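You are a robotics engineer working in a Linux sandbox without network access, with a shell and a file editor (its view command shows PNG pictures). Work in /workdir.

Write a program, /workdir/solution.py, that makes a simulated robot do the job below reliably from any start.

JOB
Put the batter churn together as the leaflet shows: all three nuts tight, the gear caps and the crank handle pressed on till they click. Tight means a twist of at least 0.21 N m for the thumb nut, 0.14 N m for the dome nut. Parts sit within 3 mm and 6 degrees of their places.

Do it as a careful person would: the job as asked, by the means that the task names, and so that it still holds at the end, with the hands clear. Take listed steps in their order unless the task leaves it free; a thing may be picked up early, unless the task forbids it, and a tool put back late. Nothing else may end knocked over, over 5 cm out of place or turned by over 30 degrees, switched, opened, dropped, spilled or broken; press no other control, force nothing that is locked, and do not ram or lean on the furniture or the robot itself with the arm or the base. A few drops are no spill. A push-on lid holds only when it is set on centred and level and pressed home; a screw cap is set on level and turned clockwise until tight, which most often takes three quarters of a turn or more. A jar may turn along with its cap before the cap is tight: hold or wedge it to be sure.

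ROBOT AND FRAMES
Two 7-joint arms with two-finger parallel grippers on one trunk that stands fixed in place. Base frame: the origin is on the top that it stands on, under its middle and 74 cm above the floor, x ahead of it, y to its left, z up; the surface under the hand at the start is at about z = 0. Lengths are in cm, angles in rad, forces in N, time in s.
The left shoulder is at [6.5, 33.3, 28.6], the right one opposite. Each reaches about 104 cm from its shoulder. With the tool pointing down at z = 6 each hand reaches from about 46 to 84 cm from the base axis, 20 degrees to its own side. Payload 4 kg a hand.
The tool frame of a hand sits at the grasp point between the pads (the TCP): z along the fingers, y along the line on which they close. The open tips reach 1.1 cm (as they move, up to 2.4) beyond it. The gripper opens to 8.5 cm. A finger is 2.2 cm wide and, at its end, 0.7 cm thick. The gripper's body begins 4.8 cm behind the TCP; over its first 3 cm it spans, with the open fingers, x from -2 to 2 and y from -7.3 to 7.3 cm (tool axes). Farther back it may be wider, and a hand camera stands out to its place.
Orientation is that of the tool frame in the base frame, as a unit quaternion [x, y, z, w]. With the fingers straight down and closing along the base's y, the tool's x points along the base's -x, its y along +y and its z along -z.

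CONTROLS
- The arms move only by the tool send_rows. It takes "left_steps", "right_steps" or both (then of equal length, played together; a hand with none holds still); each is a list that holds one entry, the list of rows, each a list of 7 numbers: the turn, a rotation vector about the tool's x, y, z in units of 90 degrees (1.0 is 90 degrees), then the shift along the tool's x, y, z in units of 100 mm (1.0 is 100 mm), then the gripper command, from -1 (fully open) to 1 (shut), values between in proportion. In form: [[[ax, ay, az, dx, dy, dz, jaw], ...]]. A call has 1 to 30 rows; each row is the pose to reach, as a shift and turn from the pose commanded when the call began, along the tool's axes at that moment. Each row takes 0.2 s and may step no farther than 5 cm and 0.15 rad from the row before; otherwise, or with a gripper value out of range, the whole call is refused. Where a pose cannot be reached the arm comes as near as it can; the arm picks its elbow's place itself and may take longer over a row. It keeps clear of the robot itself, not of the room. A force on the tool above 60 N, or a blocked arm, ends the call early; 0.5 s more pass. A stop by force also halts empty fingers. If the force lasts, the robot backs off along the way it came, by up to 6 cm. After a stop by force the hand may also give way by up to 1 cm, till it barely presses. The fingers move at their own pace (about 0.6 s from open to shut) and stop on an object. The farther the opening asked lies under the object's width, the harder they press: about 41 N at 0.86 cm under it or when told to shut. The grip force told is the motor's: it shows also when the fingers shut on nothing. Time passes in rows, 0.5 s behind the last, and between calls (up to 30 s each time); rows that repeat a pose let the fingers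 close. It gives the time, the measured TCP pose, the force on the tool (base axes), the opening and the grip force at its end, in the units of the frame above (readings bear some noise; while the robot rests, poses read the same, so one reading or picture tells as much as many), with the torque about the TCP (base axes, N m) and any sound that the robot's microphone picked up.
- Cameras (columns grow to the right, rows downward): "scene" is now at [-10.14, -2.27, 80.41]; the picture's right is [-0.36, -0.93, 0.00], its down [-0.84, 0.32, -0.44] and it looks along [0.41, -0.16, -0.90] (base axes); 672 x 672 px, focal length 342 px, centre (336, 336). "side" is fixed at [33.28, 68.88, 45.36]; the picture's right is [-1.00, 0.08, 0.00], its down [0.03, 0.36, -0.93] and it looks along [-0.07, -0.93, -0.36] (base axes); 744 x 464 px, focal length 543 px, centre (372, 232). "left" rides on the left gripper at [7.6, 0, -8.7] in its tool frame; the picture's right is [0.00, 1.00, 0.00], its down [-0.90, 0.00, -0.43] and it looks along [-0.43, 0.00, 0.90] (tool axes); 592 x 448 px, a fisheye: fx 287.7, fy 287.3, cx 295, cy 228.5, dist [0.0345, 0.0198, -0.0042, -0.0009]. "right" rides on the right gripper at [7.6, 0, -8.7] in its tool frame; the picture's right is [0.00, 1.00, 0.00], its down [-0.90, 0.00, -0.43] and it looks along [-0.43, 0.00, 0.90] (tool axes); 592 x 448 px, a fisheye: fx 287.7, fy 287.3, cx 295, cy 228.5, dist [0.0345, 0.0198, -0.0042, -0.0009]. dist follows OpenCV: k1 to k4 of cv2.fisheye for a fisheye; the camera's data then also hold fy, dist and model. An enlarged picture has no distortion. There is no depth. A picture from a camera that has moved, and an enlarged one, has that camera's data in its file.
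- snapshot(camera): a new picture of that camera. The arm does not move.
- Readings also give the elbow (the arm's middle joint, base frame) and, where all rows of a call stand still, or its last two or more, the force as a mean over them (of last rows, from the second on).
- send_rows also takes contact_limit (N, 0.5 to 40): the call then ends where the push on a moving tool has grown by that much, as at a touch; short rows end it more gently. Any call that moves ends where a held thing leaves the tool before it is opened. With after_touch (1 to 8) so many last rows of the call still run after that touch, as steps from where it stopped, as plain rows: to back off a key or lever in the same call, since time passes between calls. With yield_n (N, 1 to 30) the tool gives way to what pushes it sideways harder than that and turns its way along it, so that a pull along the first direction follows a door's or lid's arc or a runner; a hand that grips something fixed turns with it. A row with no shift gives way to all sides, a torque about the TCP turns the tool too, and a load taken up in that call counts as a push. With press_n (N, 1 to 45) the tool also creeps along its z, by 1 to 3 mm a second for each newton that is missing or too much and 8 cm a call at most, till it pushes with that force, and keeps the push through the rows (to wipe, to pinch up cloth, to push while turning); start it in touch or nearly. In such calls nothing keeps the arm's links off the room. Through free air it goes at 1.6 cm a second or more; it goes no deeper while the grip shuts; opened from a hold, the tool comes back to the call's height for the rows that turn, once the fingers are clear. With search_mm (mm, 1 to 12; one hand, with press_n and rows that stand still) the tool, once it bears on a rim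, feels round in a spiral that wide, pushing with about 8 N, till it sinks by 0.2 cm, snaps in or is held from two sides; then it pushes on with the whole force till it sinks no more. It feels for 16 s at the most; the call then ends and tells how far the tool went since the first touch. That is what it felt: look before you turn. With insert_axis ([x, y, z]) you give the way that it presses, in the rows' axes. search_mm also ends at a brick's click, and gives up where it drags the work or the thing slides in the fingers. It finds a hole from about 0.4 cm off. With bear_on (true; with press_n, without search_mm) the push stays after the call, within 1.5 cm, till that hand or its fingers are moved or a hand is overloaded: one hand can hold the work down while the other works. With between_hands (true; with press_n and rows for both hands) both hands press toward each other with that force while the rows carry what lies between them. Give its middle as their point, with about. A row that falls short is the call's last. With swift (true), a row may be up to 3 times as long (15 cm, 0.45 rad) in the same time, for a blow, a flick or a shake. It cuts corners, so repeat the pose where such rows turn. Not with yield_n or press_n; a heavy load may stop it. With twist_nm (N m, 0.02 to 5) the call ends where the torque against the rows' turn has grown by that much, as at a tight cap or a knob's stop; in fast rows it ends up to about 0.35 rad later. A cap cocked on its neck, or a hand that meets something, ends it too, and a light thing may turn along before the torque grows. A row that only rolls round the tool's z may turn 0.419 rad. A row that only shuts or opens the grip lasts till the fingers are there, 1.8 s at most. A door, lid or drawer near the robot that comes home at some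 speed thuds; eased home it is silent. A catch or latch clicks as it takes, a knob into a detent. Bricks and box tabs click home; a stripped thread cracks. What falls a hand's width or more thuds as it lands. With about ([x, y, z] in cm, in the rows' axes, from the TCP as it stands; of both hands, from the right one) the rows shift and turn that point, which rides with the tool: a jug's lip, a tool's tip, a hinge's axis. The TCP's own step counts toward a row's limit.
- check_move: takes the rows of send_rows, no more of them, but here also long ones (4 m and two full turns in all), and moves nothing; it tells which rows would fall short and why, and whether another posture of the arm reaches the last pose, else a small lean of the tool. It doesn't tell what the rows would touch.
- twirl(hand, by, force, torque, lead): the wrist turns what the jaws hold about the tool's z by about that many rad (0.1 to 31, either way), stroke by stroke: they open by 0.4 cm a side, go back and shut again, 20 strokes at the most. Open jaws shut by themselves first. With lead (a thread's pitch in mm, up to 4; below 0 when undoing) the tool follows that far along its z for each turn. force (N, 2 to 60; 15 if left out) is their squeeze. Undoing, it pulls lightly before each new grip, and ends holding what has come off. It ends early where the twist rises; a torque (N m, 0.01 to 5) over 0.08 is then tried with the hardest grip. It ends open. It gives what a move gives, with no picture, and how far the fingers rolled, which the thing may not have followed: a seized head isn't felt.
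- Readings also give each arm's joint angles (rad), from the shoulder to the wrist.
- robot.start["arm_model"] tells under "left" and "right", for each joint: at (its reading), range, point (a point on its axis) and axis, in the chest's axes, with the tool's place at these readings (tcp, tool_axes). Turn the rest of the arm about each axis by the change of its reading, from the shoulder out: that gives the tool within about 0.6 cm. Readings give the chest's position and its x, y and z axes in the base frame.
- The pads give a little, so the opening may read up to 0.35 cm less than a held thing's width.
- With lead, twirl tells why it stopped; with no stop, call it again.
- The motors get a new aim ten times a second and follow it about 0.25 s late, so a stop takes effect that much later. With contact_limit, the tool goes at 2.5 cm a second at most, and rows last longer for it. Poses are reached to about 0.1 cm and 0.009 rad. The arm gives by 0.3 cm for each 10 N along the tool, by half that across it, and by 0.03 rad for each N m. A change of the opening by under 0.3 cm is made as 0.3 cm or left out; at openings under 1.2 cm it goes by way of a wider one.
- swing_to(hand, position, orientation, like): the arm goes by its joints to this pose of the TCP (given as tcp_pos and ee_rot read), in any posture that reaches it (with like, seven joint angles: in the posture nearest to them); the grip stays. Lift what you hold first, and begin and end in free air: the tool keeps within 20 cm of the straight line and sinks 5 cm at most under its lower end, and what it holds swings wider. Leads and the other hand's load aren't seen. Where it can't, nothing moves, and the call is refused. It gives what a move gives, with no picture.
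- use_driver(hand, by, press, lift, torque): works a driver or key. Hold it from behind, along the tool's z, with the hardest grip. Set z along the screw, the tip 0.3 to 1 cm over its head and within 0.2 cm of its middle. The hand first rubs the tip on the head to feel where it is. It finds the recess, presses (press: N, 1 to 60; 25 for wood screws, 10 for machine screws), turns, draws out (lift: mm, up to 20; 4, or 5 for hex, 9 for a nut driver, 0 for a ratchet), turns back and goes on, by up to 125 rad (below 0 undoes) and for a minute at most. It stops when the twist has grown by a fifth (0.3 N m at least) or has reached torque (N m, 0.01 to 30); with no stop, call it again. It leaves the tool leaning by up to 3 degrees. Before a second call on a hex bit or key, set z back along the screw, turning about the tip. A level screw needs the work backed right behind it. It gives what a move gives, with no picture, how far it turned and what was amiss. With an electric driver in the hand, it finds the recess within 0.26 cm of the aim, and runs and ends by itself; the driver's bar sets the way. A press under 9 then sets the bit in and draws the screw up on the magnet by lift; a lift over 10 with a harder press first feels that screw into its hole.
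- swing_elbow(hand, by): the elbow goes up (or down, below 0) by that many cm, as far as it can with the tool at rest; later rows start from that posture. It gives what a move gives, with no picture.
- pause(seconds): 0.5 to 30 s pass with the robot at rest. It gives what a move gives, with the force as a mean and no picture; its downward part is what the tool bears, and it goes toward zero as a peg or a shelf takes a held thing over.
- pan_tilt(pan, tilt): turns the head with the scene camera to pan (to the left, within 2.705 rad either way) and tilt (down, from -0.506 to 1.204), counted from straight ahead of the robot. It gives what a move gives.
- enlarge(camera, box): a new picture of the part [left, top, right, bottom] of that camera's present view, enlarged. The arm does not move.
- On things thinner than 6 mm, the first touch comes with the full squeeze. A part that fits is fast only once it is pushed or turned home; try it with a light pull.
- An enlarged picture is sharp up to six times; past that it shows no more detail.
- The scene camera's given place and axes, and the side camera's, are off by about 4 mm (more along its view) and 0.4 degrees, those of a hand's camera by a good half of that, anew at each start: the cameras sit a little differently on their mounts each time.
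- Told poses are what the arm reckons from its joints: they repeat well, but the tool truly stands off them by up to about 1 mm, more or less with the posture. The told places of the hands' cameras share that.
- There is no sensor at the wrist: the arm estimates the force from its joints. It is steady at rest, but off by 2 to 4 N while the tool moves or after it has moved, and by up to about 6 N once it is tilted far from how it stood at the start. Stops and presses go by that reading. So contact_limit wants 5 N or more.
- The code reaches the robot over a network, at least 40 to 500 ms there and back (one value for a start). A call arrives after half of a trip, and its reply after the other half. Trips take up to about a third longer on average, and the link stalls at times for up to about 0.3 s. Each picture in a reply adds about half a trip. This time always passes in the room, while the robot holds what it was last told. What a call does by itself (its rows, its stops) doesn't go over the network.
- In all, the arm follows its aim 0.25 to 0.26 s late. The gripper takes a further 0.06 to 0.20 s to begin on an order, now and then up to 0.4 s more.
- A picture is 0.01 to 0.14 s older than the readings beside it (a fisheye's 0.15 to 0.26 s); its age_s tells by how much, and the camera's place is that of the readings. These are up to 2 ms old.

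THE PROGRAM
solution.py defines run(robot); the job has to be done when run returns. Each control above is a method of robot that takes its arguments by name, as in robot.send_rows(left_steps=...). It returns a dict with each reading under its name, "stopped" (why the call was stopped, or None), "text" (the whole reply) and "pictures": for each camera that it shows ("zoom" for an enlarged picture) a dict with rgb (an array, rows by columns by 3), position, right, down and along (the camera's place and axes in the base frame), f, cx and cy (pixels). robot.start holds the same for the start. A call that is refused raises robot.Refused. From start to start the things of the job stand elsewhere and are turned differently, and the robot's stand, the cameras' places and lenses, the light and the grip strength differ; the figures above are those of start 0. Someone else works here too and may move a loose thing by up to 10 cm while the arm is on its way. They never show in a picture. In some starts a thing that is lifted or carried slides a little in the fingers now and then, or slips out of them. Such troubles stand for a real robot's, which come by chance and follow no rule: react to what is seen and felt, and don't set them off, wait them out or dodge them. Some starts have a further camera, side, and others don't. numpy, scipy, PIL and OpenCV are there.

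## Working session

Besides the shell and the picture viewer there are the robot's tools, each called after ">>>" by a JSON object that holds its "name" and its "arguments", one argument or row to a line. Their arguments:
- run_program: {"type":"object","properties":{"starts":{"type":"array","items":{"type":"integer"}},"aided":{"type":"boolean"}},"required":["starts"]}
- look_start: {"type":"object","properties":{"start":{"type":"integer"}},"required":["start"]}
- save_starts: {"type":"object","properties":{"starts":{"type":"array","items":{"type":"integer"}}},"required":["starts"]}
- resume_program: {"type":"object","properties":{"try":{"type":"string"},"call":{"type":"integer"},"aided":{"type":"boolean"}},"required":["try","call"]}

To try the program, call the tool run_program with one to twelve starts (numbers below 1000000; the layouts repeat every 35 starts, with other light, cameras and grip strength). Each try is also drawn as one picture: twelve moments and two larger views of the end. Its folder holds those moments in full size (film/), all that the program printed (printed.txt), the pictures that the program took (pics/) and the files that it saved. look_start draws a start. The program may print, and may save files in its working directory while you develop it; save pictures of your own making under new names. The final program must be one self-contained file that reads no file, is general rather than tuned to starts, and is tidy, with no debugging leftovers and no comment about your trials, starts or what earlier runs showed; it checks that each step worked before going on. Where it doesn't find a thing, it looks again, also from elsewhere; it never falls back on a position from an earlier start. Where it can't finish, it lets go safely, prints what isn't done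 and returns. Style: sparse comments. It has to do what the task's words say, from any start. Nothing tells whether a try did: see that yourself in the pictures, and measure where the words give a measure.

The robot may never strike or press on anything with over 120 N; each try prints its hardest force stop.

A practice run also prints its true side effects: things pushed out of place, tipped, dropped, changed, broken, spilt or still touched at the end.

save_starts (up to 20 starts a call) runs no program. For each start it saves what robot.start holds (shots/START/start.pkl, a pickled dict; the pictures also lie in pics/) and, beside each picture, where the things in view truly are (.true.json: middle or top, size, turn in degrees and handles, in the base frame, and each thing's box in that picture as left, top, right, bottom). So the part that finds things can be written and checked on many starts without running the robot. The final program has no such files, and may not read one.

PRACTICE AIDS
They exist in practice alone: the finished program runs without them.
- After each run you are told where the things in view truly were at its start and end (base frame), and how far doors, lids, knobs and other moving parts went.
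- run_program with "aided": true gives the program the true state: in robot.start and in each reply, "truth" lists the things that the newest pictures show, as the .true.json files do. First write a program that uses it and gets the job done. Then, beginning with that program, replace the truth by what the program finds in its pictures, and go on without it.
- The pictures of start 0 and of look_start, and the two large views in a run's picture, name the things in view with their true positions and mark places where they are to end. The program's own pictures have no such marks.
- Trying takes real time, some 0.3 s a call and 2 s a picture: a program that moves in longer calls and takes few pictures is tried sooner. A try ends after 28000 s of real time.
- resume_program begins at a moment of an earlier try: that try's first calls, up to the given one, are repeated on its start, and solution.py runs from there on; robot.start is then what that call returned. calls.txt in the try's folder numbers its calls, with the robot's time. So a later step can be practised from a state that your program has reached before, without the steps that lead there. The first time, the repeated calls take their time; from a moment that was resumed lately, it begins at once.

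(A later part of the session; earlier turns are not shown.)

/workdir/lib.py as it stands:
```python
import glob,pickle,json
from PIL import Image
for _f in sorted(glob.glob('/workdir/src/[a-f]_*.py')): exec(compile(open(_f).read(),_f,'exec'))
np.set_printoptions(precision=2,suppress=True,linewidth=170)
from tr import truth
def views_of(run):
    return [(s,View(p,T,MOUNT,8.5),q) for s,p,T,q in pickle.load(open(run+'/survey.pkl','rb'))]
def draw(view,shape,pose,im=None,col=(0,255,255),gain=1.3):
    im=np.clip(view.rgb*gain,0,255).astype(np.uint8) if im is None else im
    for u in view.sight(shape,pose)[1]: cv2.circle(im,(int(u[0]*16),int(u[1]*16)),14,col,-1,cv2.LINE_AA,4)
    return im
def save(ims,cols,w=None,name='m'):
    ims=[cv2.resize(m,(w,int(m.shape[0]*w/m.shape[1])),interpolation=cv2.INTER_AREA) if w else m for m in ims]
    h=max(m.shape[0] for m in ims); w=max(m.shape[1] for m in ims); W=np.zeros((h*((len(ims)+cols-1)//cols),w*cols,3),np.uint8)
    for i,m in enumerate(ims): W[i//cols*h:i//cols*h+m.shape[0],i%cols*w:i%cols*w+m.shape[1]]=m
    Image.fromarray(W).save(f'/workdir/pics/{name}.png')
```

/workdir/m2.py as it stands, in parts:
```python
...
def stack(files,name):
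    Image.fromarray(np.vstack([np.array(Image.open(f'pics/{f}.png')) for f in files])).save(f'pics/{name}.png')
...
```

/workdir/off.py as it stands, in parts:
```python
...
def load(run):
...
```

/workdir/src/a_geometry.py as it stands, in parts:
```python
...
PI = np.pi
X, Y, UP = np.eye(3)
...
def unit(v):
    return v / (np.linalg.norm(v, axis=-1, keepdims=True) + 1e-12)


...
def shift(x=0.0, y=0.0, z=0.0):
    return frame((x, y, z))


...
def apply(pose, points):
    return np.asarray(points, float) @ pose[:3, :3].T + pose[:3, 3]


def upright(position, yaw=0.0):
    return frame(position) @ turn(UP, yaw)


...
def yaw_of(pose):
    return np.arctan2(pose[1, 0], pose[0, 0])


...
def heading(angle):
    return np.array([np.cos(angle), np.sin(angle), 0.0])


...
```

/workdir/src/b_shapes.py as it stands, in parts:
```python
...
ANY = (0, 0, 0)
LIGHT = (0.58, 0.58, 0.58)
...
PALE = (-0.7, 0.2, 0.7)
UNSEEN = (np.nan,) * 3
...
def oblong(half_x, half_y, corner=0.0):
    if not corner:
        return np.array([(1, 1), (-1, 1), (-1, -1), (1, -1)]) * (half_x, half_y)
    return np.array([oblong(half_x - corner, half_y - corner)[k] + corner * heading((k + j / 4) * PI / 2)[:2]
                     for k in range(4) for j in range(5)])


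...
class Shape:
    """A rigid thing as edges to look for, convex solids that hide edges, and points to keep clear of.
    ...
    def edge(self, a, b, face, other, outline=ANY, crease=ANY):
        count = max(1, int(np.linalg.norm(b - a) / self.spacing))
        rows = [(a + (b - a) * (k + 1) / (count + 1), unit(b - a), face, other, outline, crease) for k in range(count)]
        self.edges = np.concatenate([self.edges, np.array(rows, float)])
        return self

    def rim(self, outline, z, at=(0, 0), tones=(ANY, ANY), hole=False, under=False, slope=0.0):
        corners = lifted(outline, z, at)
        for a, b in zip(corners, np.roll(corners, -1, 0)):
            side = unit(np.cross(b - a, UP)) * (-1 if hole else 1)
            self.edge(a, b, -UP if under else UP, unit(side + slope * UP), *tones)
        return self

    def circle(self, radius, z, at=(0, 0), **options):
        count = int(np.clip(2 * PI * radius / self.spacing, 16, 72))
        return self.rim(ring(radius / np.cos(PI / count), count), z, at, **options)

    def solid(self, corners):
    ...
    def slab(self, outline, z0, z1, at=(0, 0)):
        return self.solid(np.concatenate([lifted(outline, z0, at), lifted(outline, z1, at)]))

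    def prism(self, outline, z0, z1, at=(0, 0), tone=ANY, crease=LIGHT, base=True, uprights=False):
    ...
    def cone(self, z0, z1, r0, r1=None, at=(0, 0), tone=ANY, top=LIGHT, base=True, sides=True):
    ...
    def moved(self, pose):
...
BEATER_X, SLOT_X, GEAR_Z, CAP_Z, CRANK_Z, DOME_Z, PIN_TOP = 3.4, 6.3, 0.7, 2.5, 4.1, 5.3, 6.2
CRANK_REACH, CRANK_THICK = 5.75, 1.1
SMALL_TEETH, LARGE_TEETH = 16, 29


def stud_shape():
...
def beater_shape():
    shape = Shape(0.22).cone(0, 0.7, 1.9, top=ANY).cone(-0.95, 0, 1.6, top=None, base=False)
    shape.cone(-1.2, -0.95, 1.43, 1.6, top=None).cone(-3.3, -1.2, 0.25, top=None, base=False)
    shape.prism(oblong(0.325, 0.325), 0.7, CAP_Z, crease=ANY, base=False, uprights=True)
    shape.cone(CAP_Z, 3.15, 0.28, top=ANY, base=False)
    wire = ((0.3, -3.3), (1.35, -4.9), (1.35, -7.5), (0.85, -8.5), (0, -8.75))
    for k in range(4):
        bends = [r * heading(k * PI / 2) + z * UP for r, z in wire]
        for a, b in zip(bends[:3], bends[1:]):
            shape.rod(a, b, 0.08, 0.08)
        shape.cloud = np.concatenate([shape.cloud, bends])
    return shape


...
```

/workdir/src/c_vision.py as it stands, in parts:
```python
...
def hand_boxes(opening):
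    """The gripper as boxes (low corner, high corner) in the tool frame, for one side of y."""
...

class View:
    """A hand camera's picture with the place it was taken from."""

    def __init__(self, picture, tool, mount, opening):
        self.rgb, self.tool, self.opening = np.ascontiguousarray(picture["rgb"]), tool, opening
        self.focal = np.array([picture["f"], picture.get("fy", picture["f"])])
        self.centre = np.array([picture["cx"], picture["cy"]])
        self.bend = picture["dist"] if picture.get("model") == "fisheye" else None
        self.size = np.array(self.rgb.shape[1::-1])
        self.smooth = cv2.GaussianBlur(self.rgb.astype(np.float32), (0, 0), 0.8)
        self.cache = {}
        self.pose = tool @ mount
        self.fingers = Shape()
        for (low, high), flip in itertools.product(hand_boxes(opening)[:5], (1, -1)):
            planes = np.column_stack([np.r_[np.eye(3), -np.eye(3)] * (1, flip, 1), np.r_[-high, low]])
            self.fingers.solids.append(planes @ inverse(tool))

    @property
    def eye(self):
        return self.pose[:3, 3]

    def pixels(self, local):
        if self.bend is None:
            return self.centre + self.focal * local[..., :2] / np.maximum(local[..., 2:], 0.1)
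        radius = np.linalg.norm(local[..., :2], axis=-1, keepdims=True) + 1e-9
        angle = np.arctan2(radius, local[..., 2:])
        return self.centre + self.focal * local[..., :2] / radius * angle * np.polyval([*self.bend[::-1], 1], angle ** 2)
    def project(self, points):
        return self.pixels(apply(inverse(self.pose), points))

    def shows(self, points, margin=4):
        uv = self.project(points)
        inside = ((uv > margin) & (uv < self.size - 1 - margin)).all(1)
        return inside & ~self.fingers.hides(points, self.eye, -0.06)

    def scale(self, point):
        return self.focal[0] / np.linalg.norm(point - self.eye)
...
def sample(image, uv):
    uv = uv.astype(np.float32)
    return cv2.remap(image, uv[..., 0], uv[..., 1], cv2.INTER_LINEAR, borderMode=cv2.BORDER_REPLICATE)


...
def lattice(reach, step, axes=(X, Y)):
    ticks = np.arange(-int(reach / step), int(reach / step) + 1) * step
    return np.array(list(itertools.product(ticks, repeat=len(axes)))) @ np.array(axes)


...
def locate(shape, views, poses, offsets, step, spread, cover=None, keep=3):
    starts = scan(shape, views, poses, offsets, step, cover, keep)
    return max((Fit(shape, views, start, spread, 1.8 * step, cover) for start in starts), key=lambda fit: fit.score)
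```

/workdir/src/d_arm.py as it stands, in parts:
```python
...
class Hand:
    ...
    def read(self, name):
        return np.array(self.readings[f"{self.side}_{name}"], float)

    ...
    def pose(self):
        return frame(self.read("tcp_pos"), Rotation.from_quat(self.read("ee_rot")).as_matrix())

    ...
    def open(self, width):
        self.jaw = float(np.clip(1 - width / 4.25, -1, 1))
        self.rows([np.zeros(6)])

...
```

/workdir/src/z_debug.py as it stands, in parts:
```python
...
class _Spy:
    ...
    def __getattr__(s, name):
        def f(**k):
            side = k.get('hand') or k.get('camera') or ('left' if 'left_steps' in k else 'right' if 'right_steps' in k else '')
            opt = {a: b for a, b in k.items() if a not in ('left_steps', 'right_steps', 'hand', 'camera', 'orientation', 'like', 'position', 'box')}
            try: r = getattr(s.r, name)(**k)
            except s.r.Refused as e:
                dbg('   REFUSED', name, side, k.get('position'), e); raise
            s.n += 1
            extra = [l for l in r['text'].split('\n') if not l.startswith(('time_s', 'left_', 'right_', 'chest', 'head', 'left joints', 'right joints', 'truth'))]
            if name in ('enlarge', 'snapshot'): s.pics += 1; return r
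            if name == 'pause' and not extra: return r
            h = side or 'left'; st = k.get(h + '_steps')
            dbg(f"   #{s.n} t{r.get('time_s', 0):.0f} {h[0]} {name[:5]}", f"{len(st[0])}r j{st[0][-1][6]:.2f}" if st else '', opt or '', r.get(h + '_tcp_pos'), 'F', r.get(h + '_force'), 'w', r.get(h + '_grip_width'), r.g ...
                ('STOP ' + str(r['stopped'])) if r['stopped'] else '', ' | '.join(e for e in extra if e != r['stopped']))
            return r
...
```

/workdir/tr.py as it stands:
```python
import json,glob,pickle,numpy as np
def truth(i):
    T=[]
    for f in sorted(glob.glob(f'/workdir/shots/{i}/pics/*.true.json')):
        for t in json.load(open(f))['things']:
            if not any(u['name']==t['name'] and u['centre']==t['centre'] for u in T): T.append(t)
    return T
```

View /workdir/pics/m.png

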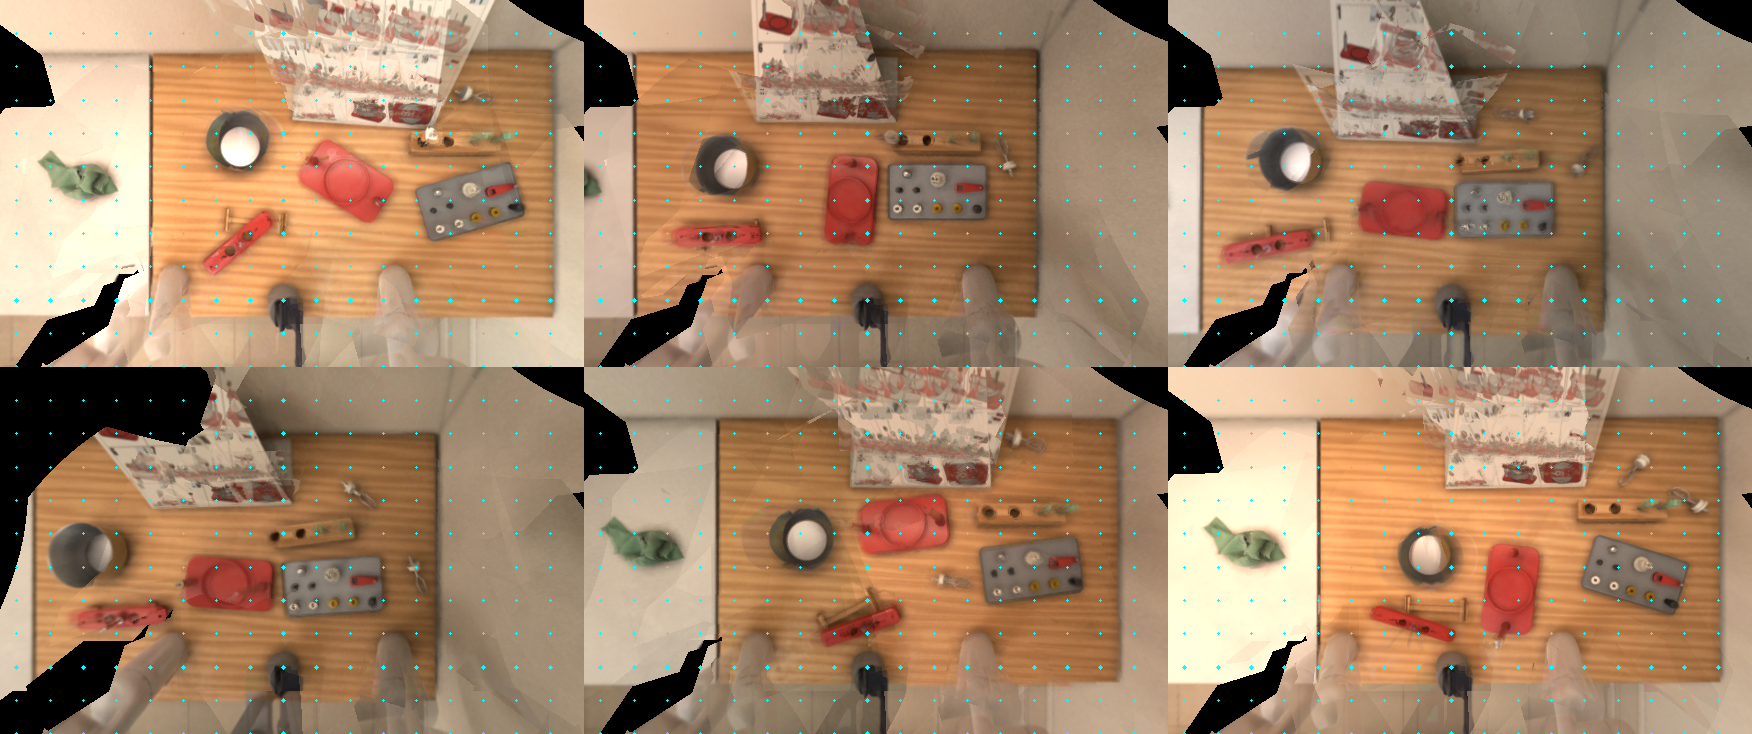

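```bash
cd /workdir && cat > /tmp/a.py <<'E'
exec(open('/workdir/lib.py').read())
def ray(s,c,u,v):
    j=json.load(open(f'shots/{s}/pics/000_{c}.json')); d=np.array(j['along'])+(u-j['cx'])/j['f']*np.array(j['right'])+(v-j['cy'])/j['f']*np.array(j['down'])
    return np.array(j['position']),d
def ony(s,c,u,v,y=0):
    p,d=ray(s,c,u,v); return (p+d*(y-p[1])/d[1]).round(1)
print('pole0',[ony(0,'side',*p) for p in[(524,345),(592,345),(524,320),(512,290),(514,275),(615,285),(570,265),(594,200)]])
print('pole4',[ony(4,'side',*p) for p in[(455,245),(514,92),(518,40),(497,60),(505,35)]])
def board(l,h,r): 
    s=Shape(1.0); c=np.array([(0,l/2,0.1),(0,-l/2,0.1),(r,-l/2,h),(r,l/2,h)]); n=unit(np.array([-h,0,r]))
    for a,b in zip(c,np.roll(c,-1,0)): s.edge(a,b,n,unit(np.cross(b-a,n)),ANY,ANY)
    return s
for st,x,y in((11,48,18),(16,54,-16.5),(19,54,-20),(3,52.5,-24.5),(7,54,12),(8,48,14)):
    V=[v for s,v,q in views_of(f'runs/007_start{st}')]; res=[]
    for lean in(0.5,0.55,0.6,0.65):
      for L in(29,30,31):
        f=locate(board(42.4,L*np.cos(lean),L*np.sin(lean)),V,[upright((x,y,0),a) for a in(-.05,0,.05)],lattice(1,.5),.5,(2,2,.05,.002,.002,.1),keep=1); res.append((round(f.score,2),lean,L,f.pose[:3,3].round(1),round(yaw_of(f.pose),3)))
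    print(st,sorted(res,key=lambda r:-r[0])[:2])
V=[v for s,v,q in views_of(f'runs/007_start11')]
def ortho(v,T,hx,hy,res=.04):
    gx,gy=np.meshgrid(np.arange(-hx,hx,res),np.arange(hy,-hy,-res)); P=apply(T,np.stack([gx,gy,0*gx],-1)); o=np.clip(sample(v.smooth,v.project(P))*1.5,0,255).astype(np.uint8)
    for x in range(-int(hx),int(hx)+1):
        for y in range(-int(hy),int(hy)+1): cv2.circle(o,(int((x+hx)/res),int((hy-y)/res)),2 if x%5==0 and y%5==0 else 0,(0,255,255),-1)
    return o
W=[t for t in truth(11) if 'wiper' in t['name']]; print([(w['centre'],w['yaw']) for w in W])
c=np.mean([w['centre'] for w in W],0); G=[t for t in truth(11) if t['name']=='large gear'][0]; print(G)
ims=[ortho(V[k],upright((c[0],c[1],z),np.radians(W[0]['yaw']))@shift(-7),17,6) for k in (0,1) for z in(4,)]
ims+=[ortho(V[k],upright((c[0],c[1],z),np.radians(W[0]['yaw']))@shift(-7),17,6) for k in (2,4) for z in(4,)]
ims+=[ortho(V[k],upright((*G['centre'][:2],.4),np.radians(G['yaw']))@shift(0,-3),18,11,.045) for k in (0,1)]
save(ims,2)
E
python /tmp/a.py 2>&1 | tail -12
```

```text
pole0 [array([ 4.9,  0. , -0.3]), array([-5.9,  0. , -0.9]), array([5.3, 0. , 4. ]), array([7.6, 0. , 9.1]), array([ 7.6,  0. , 11.5]), array([-7.9,  0. ,  9.3]), array([-0.6,  0. , 12.8]), array([-2.7,  0. , 22.6])]
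pole4 [array([-2.7,  0. , 16.2]), array([-16.5,   0. ,  72.9]), array([-15.9,   0. ,  87.4]), array([-10.6,   0. ,  81.1]), array([-12.1,   0. ,  88.3])]
11 [(np.float64(0.57), 0.5, 31, array([48.2, 18.2,  0. ]), np.float64(0.016)), (np.float64(0.56), 0.5, 30, array([48.2, 18.2,  0. ]), np.float64(0.016))]
16 [(np.float64(0.52), 0.6, 31, array([ 53.7, -15.7,   0. ]), np.float64(-0.014)), (np.float64(0.51), 0.6, 29, array([ 53.7, -15.7,   0. ]), np.float64(-0.014))]
19 [(np.float64(0.7), 0.5, 30, array([ 53.8, -19.1,   0. ]), np.float64(0.017)), (np.float64(0.7), 0.5, 31, array([ 53.8, -19.1,   0. ]), np.float64(0.016))]
3 [(np.float64(0.68), 0.5, 30, array([ 52.7, -23.5,  -0. ]), np.float64(-0.066)), (np.float64(0.68), 0.5, 31, array([ 52.7, -23.5,  -0. ]), np.float64(-0.066))]
7 [(np.float64(0.56), 0.5, 30, array([53.4, 12.1,  0. ]), np.float64(-0.007)), (np.float64(0.56), 0.5, 31, array([53.4, 12.1,  0. ]), np.float64(-0.007))]
8 [(np.float64(0.57), 0.55, 31, array([47.7, 12.9,  0. ]), np.float64(-0.032)), (np.float64(0.56), 0.55, 29, array([47.7, 12.9,  0. ]), np.float64(-0.033))]
[([40.3, -14.0, 5.3], -83.0), ([41.0, -19.5, 5.3], -83.0)]
{'name': 'large gear', 'centre': [27.9, -15.4, 2.7], 'size': [4.2, 4.2, 4.5], 'yaw': -86.0, 'tilt': 0, 'foot_top_z': [0.4, 4.9], 'box': [158, -66, 214, -16]}
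```

View /workdir/pics/m.png

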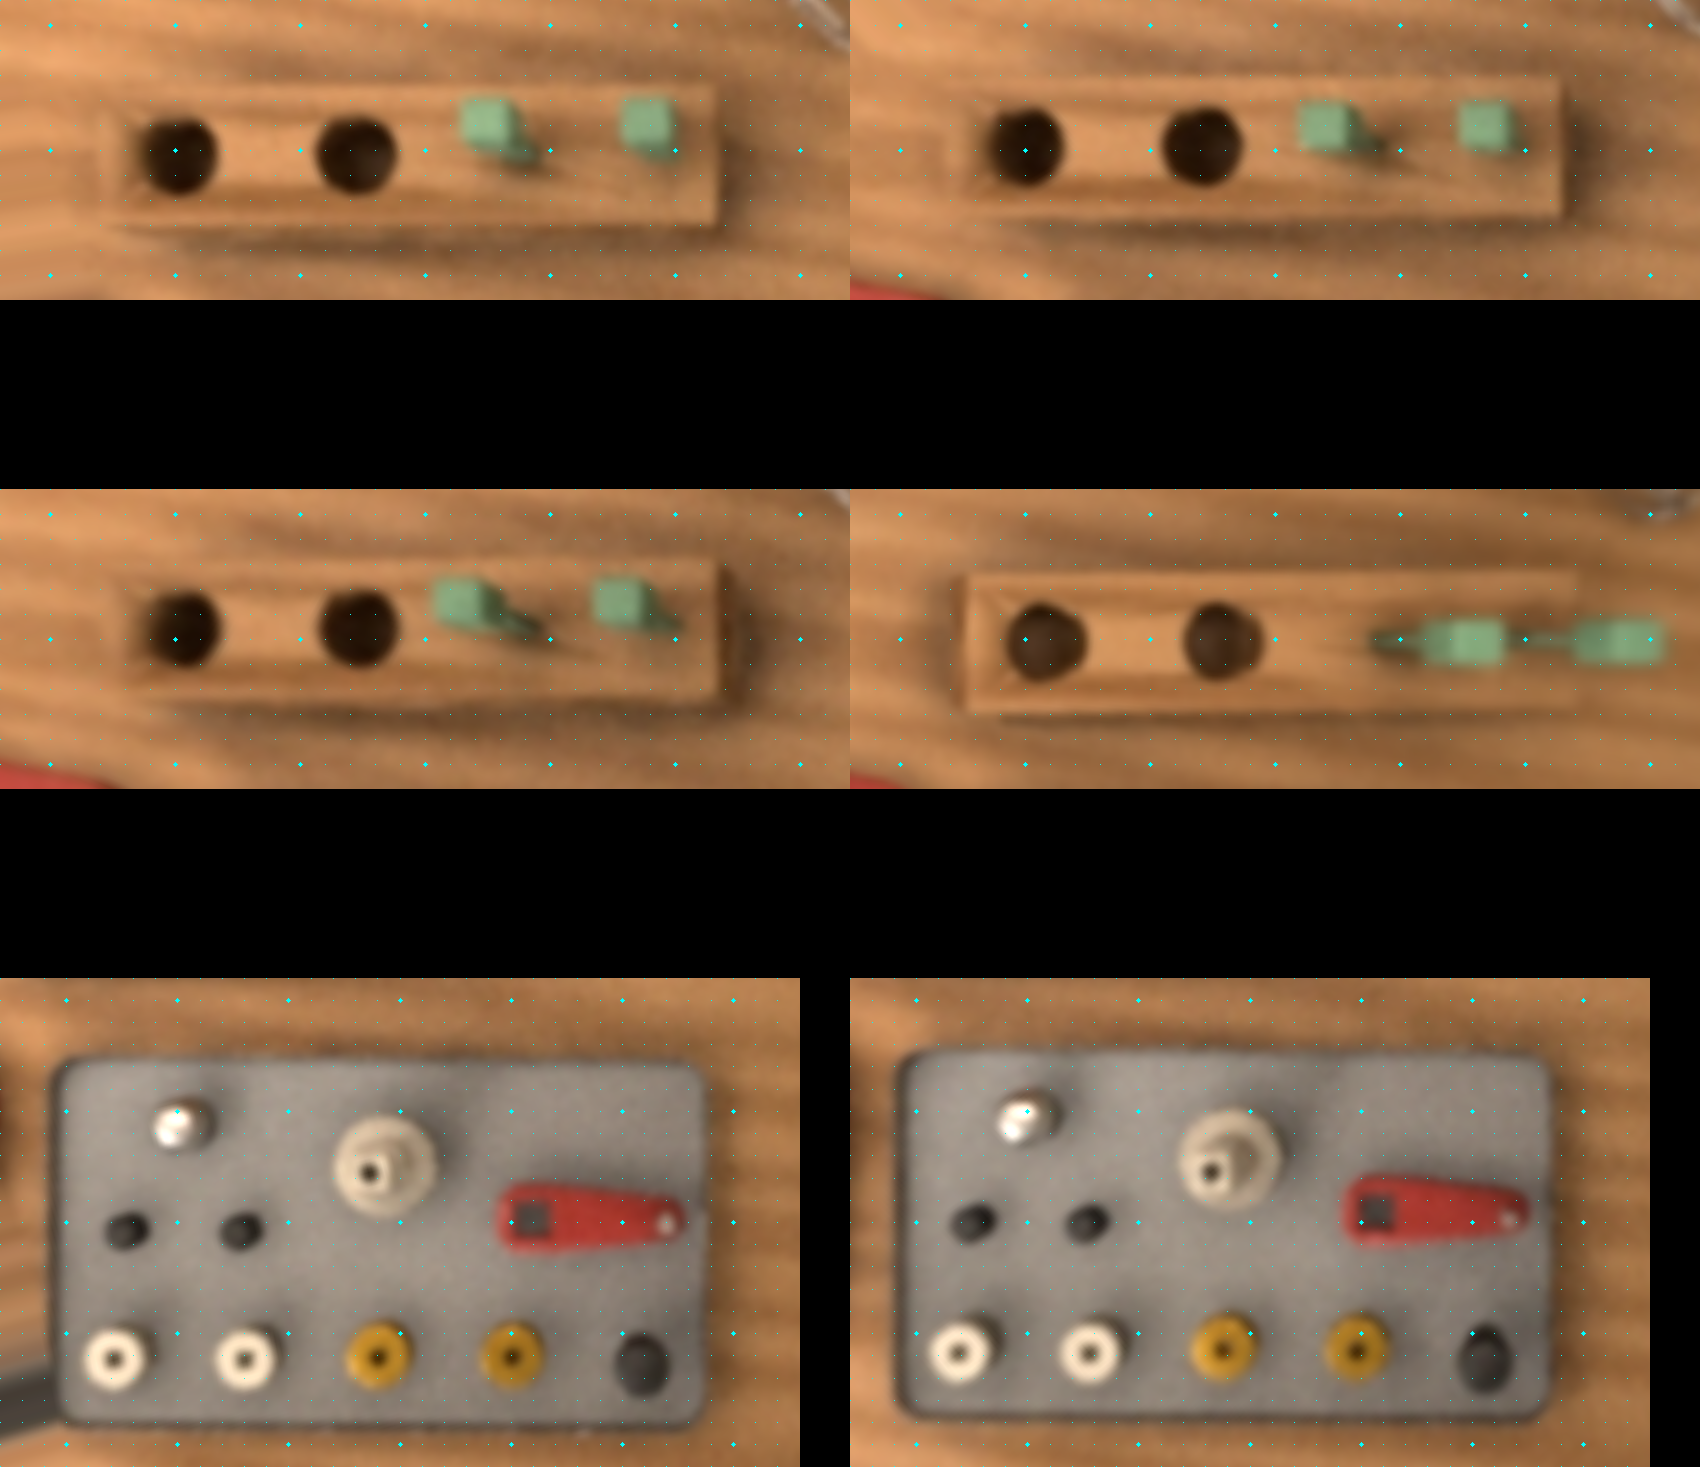

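```bash
cd /workdir && cat > /tmp/a.py <<'E'
exec(open('/workdir/lib.py').read())
from collections import defaultdict
D=defaultdict(list)
def feat(c): c=np.log(c+6); return np.stack([c[...,1],c[...,0]-c[...,1],c[...,2]-c[...,1]],-1)
for st in (3,7,8,11,16,19):
    T=truth(st)
    for s,v,q in views_of(f'runs/007_start{st}'):
        P=lattice(30,1.)*(0.7,1.3,1)+(28,0,0); P=P[v.shows(P)]
        F=feat(sample(v.smooth,v.project(P)[None])[0]); wood=np.median(F[(F[:,1]>np.percentile(F[:,1],40))],0)
        D['wood'].append(wood); D['allwood']+=list((F-wood)[np.abs(F-wood)[:,1:].max(1)<.12])
        for t in T:
            c=np.array(t['centre']); top=t['foot_top_z'][1]; n=t['name']; a=np.radians(t['yaw'])
            p={'churn foot':c*(1,1,0)+(0,0,1.2),'steel mixing bowl':c*(1,1,0),'churn bridge':c-3.1*UP+9*heading(a),'crank arm':c*(1,1,0)+1.5*UP,'thumb nut':c*(1,1,0)+(.8,0,1.6),'small gear':c*(1,1,0)+(.8,0,2.2),'large gear':c*(1,1,0)+(0,0,2.5),'bowl wiper':c+3.8*UP}.get(n,c)
            if n=='wire beater' or (n=='churn bridge' and t['tilt']>5): continue
            L=[(n,p)]
            if n=='large gear': L+=[('tray',c*(1,1,0)-4.5*heading(a)+.4*UP),('dome',c*(1,1,0)-9*heading(a)+1.6*heading(a+PI/2)+1.6*UP)]
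            for n,p in L:
                if v.shows(p[None],20)[0] and np.linalg.norm(p-v.eye)<62: D[n].append(feat(sample(v.smooth,v.project(p[None])[None])[0,0])-wood)
for n,F in D.items(): print(n.ljust(18),len(F),*[np.percentile(F,k,axis=0) for k in(8,50,92)])
E
python /tmp/a.py 2>&1 | tail -16; python - <<'E'
import pickle
s=pickle.load(open('/workdir/shots/0/start.pkl','rb')); print(s['arm_model']['left']['range'], s.keys())
E
```

```text
wood               46 [ 4.37  0.32 -0.47] [ 4.47  0.37 -0.43] [ 4.78  0.41 -0.38]
allwood            83831 [-0.17 -0.05 -0.04] [ 0.12 -0.02  0.  ] [0.3  0.01 0.04]
churn foot         27 [-0.66  0.29  0.24] [-0.51  0.6   0.26] [-0.1   0.7   0.28]
bowl wiper         49 [ 0.14 -0.59  0.12] [ 0.28 -0.56  0.15] [ 0.42 -0.52  0.16]
small gear         57 [ 0.18 -0.26  0.25] [ 0.46 -0.25  0.27] [ 0.66 -0.23  0.29]
large gear         25 [-0.02 -0.26  0.2 ] [ 0.34 -0.23  0.24] [ 0.55 -0.2   0.27]
tray               30 [-0.1  -0.29  0.32] [ 0.05 -0.28  0.34] [ 0.28 -0.27  0.35]
dome               31 [ 0.07 -0.29  0.28] [ 0.31 -0.27  0.32] [ 0.58 -0.24  0.34]
crank arm          24 [-0.91  0.56  0.2 ] [-0.7   0.68  0.23] [-0.55  0.72  0.28]
gear cap           61 [-0.95 -0.29  0.29] [-0.73 -0.27  0.33] [-0.49 -0.24  0.35]
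thumb nut          53 [-0.53 -0.06 -0.76] [-0.17 -0.02 -0.68] [ 0.1   0.01 -0.4 ]
churn bridge       11 [-0.71  0.39  0.26] [-0.29  0.49  0.31] [-0.14  0.74  0.33]
crank handle       22 [-1.21 -0.29  0.29] [-0.77 -0.27  0.32] [-0.63 -0.23  0.36]
steel mixing bowl  22 [ 0.38 -0.29  0.32] [ 0.65 -0.26  0.34] [ 0.85 -0.24  0.35]
[[-3.05433, 3.05433], [-2.19911, 2.19911], [-3.05433, 3.05433], [0.03491, 2.53073], [-3.05433, 3.05433], [-2.04204, 2.04204], [-3.05433, 3.05433]] dict_keys(['stopped', 'text', 'time_s', 'left_tcp_pos', 'left_ee_rot', 'left_force', 'left_ft_torque', 'left_grip_width', 'left_gripper_force', 'left_joint angles', 'left_elbow', 'right_tcp_pos', 'right_ee_rot', 'right_force', 'right_ft_torque', 'right_grip_width', 'right_gripper_force', 'right_joint angles', 'right_elbow', 'chest position', 'chest axes', 'head pan, tilt', 'pictures', 'arm_model'])
```

```bash
cd /workdir && python - <<'E'
import re
p='src/b_shapes.py'; s=open(p).read()
s+='''

def tray_shape():
    return Shape(0.7).prism(oblong(14.5, 8.3, 1.0), 0, TRAY_TOP, tone=PALE, crease=UNSEEN, base=False)


def rack_shape():
    shape = Shape(0.3).slab(oblong(12, 2.75), 0, 4.0) + Shape(1.0).rim(oblong(12, 2.75), 4.0)
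    for x in (-9.4, -2.2):
        shape.circle(1.6, 4.0, (x, 0), tones=(LIGHT, LIGHT), hole=True)
    return shape


def leaflet_shape():
    corners = np.array([(0, 21.2, 0.1), (0, -21.2, 0.1), (15.4, -21.2, 26.9), (15.4, 21.2, 26.9)])
    shape, face = Shape(0.6), unit(np.array([-26.8, 0, 15.4]))
    shape.solid(np.r_[corners, corners[2:] + 3 * X, corners[:2] + LEAFLET_DEPTH * X])
    for a, b in ((corners[0], corners[1]), (corners[1], corners[1:3].mean(0)), (corners[::3].mean(0), corners[0])):
        shape.edge(a, b, face, unit(np.cross(face, a - b)), PALE, PALE)
    return shape
'''
s=s.replace("SMALL_TEETH, LARGE_TEETH = 16, 29\n","SMALL_TEETH, LARGE_TEETH = 16, 29\nTRAY_TOP, LEAFLET_DEPTH = 0.4, 21.0\n")
s=re.sub(r"def stud_shape\(\):\n.*?\n\n\n","",s,flags=re.S)
s=s.replace('''    shape.cone(CAP_Z, 3.15, 0.28, top=ANY, base=False)
    wire =''','''    return shape.cone(CAP_Z, 3.15, 0.28, top=ANY, base=False)


def cage_shape():
    shape = Shape(0.4)
    wire =''')
open(p,'w').write(s)

p='src/c_vision.py'; s=open(p).read()
s=s.replace('''class View:
    """A hand''','''def finger_shape(opening):
    shape = Shape()
    for (low, high), flip in itertools.product(hand_boxes(opening)[:5], (1, -1)):
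        shape.solids.append(np.column_stack([np.r_[np.eye(3), -np.eye(3)] * (1, flip, 1), np.r_[-high, low]]))
    return shape


class View:
    """A hand''')
a=s.index("        self.fingers = Shape()"); b=s.index("    @property\n    def eye")
s=s[:a]+"        self.fingers = finger_shape(opening).moved(tool)\n\n"+s[b:]
s=s.replace('''        inside = ((uv > margin) & (uv < self.size - 1 - margin)).all(1)
''','''        inside = ((uv > margin) & (uv < self.size - 1 - margin)).all(1)
        if self.bend is not None:
            inside &= np.linalg.norm(uv - self.centre, axis=1) < 315 - margin
''')
s+='''

class Map:
    """One picture as seen from above, in brightness, redness and blueness against the table's wood."""
    CELL, HEIGHT = 0.3, 1.0
    XS, YS = np.arange(-6, 76, CELL), np.arange(-88, 80, CELL)
    POINTS = np.stack(np.broadcast_arrays(XS[:, None], YS, HEIGHT), -1)

    def __init__(self, view):
        self.view = view
        self.valid = view.shows(self.POINTS.reshape(-1, 3)).reshape(self.POINTS.shape[:2])
        red, green, blue = np.log(sample(view.smooth, view.project(self.POINTS)) + 6).transpose(2, 0, 1)
        tones = np.stack([green, red - green, blue - green], -1)
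        seen = tones[self.valid]
        self.tones = tones - np.median(seen[seen[:, 2] < np.percentile(seen[:, 2], 20)], 0)

    def share(self, colour):
        light, red, blue = self.tones.transpose(2, 0, 1)
        grey = ramp(blue, 0.08, 0.2) * ramp(red, -0.03, -0.13) * ramp(red, -0.48, -0.38)
        if colour in ("white", "black"):
            coarse = np.clip(self.tones[::3, ::3] * 60 + 128, 0, 255).astype(np.uint8)
            around = (cv2.resize(cv2.medianBlur(coarse, 9), light.shape[::-1]) - 128.0) / 60
            odd = ramp(np.linalg.norm((self.tones - around) * (1, 1.5, 1.5), axis=-1), 0.12, 0.35)
            return grey * odd * (ramp(light, -0.6, -0.3) if colour == "white" else ramp(light, -0.15, -0.45))
        return {"red": ramp(red, 0.15, 0.35), "green": ramp(red, -0.36, -0.48) * ramp(blue, 0.35, 0.25),
                "brass": ramp(blue, -0.15, -0.35), "grey": grey, "wood": ramp(blue, 0.2, 0.1)}[colour]

    def blobs(self, colour, radius):
        """Middles of the patches of a colour that are about that big or bigger, the clearest first."""
        level = cv2.GaussianBlur((self.share(colour) * self.valid).astype(np.float32), (0, 0), 0.7 * radius / self.CELL)
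        reach = 2 * int(1.3 * radius / self.CELL) + 3
        peaks = (level >= cv2.dilate(level, np.ones((reach, reach), np.uint8))) & (level > 0.25) & self.valid
        return self.POINTS[peaks][np.argsort(-level[peaks])]

    def right_edge(self):
        """The y at which the wood ends on the right, if that shows."""
        rows = self.valid & (self.XS[:, None] > 15) & (self.XS[:, None] < 65)
        wood = (self.share("wood") * rows).sum(0) / np.maximum(rows.sum(0), 1)
        rise = np.convolve(wood, np.r_[np.ones(6), 0, -np.ones(6)] / 6, "same")
        rise *= (np.roll(rows.sum(0), 7) > 25) & (self.YS < -38) & (self.YS > -86)
        return self.YS[rise.argmax()] if rise.max() > 0.55 else None


def ramp(values, none, full):
    return np.clip((values - none) / (full - none), 0, 1)
'''
open(p,'w').write(s)
E
sed -i 's/\[a-f\]_/[a-h]_/' lib.py
cat > /tmp/a.py <<'E'
exec(open('/workdir/lib.py').read())
import time
ims=[]
for st,k in ((3,2),(7,2),(8,5),(11,4),(16,2),(19,6)):
    s,v,q=views_of(f'runs/007_start{st}')[k]
    t=time.time(); m=Map(v); im=np.clip(v.rgb*1.3,0,255).astype(np.uint8); n=[]
    for c,r,col in(('red',4,(255,0,0)),('red',1.2,(255,128,128)),('green',.9,(0,255,0)),('brass',1.1,(255,255,0)),('grey',6,(0,255,255)),('white',1.1,(255,255,255)),('black',.8,(0,0,255))):
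        B=m.blobs(c,r); n.append(len(B))
        for u in v.project(B) if len(B) else []: cv2.circle(im,tuple(u.astype(int)),int(5+r*2),col,1,cv2.LINE_AA)
    print(st,n,round(time.time()-t,1),[Map(v).right_edge() for s,v,q in views_of(f'runs/007_start{st}')[:4]]); ims.append(im)
save(ims,3)
E
python /tmp/a.py 2>&1 | tail -12 | sed 's/np.float64//g'
```

```text
3 [3, 351, 2, 2, 8, 52, 18] 0.6 [None, (-79.30000000000008), (-79.60000000000008), None]
7 [4, 979, 2, 2, 5969, 49, 22] 0.6 [(-49.600000000000364), (-49.90000000000036), (-50.500000000000355), (-50.80000000000035)]
8 [4, 729, 2, 1, 7, 74, 20] 0.6 [(-44.80000000000041), (-44.50000000000041), (-45.100000000000406), (-46.0000000000004)]
11 [5, 1561, 2, 2, 7, 57, 13] 0.5 [(-44.80000000000041), (-44.80000000000041), (-45.400000000000404), (-46.0000000000004)]
16 [2, 14, 2, 2, 6, 55, 15] 0.6 [None, (-73.60000000000014), (-73.90000000000013), None]
19 [3, 1060, 4, 2, 9, 46, 32] 0.4 [None, (-78.70000000000009), (-79.00000000000009), None]
```

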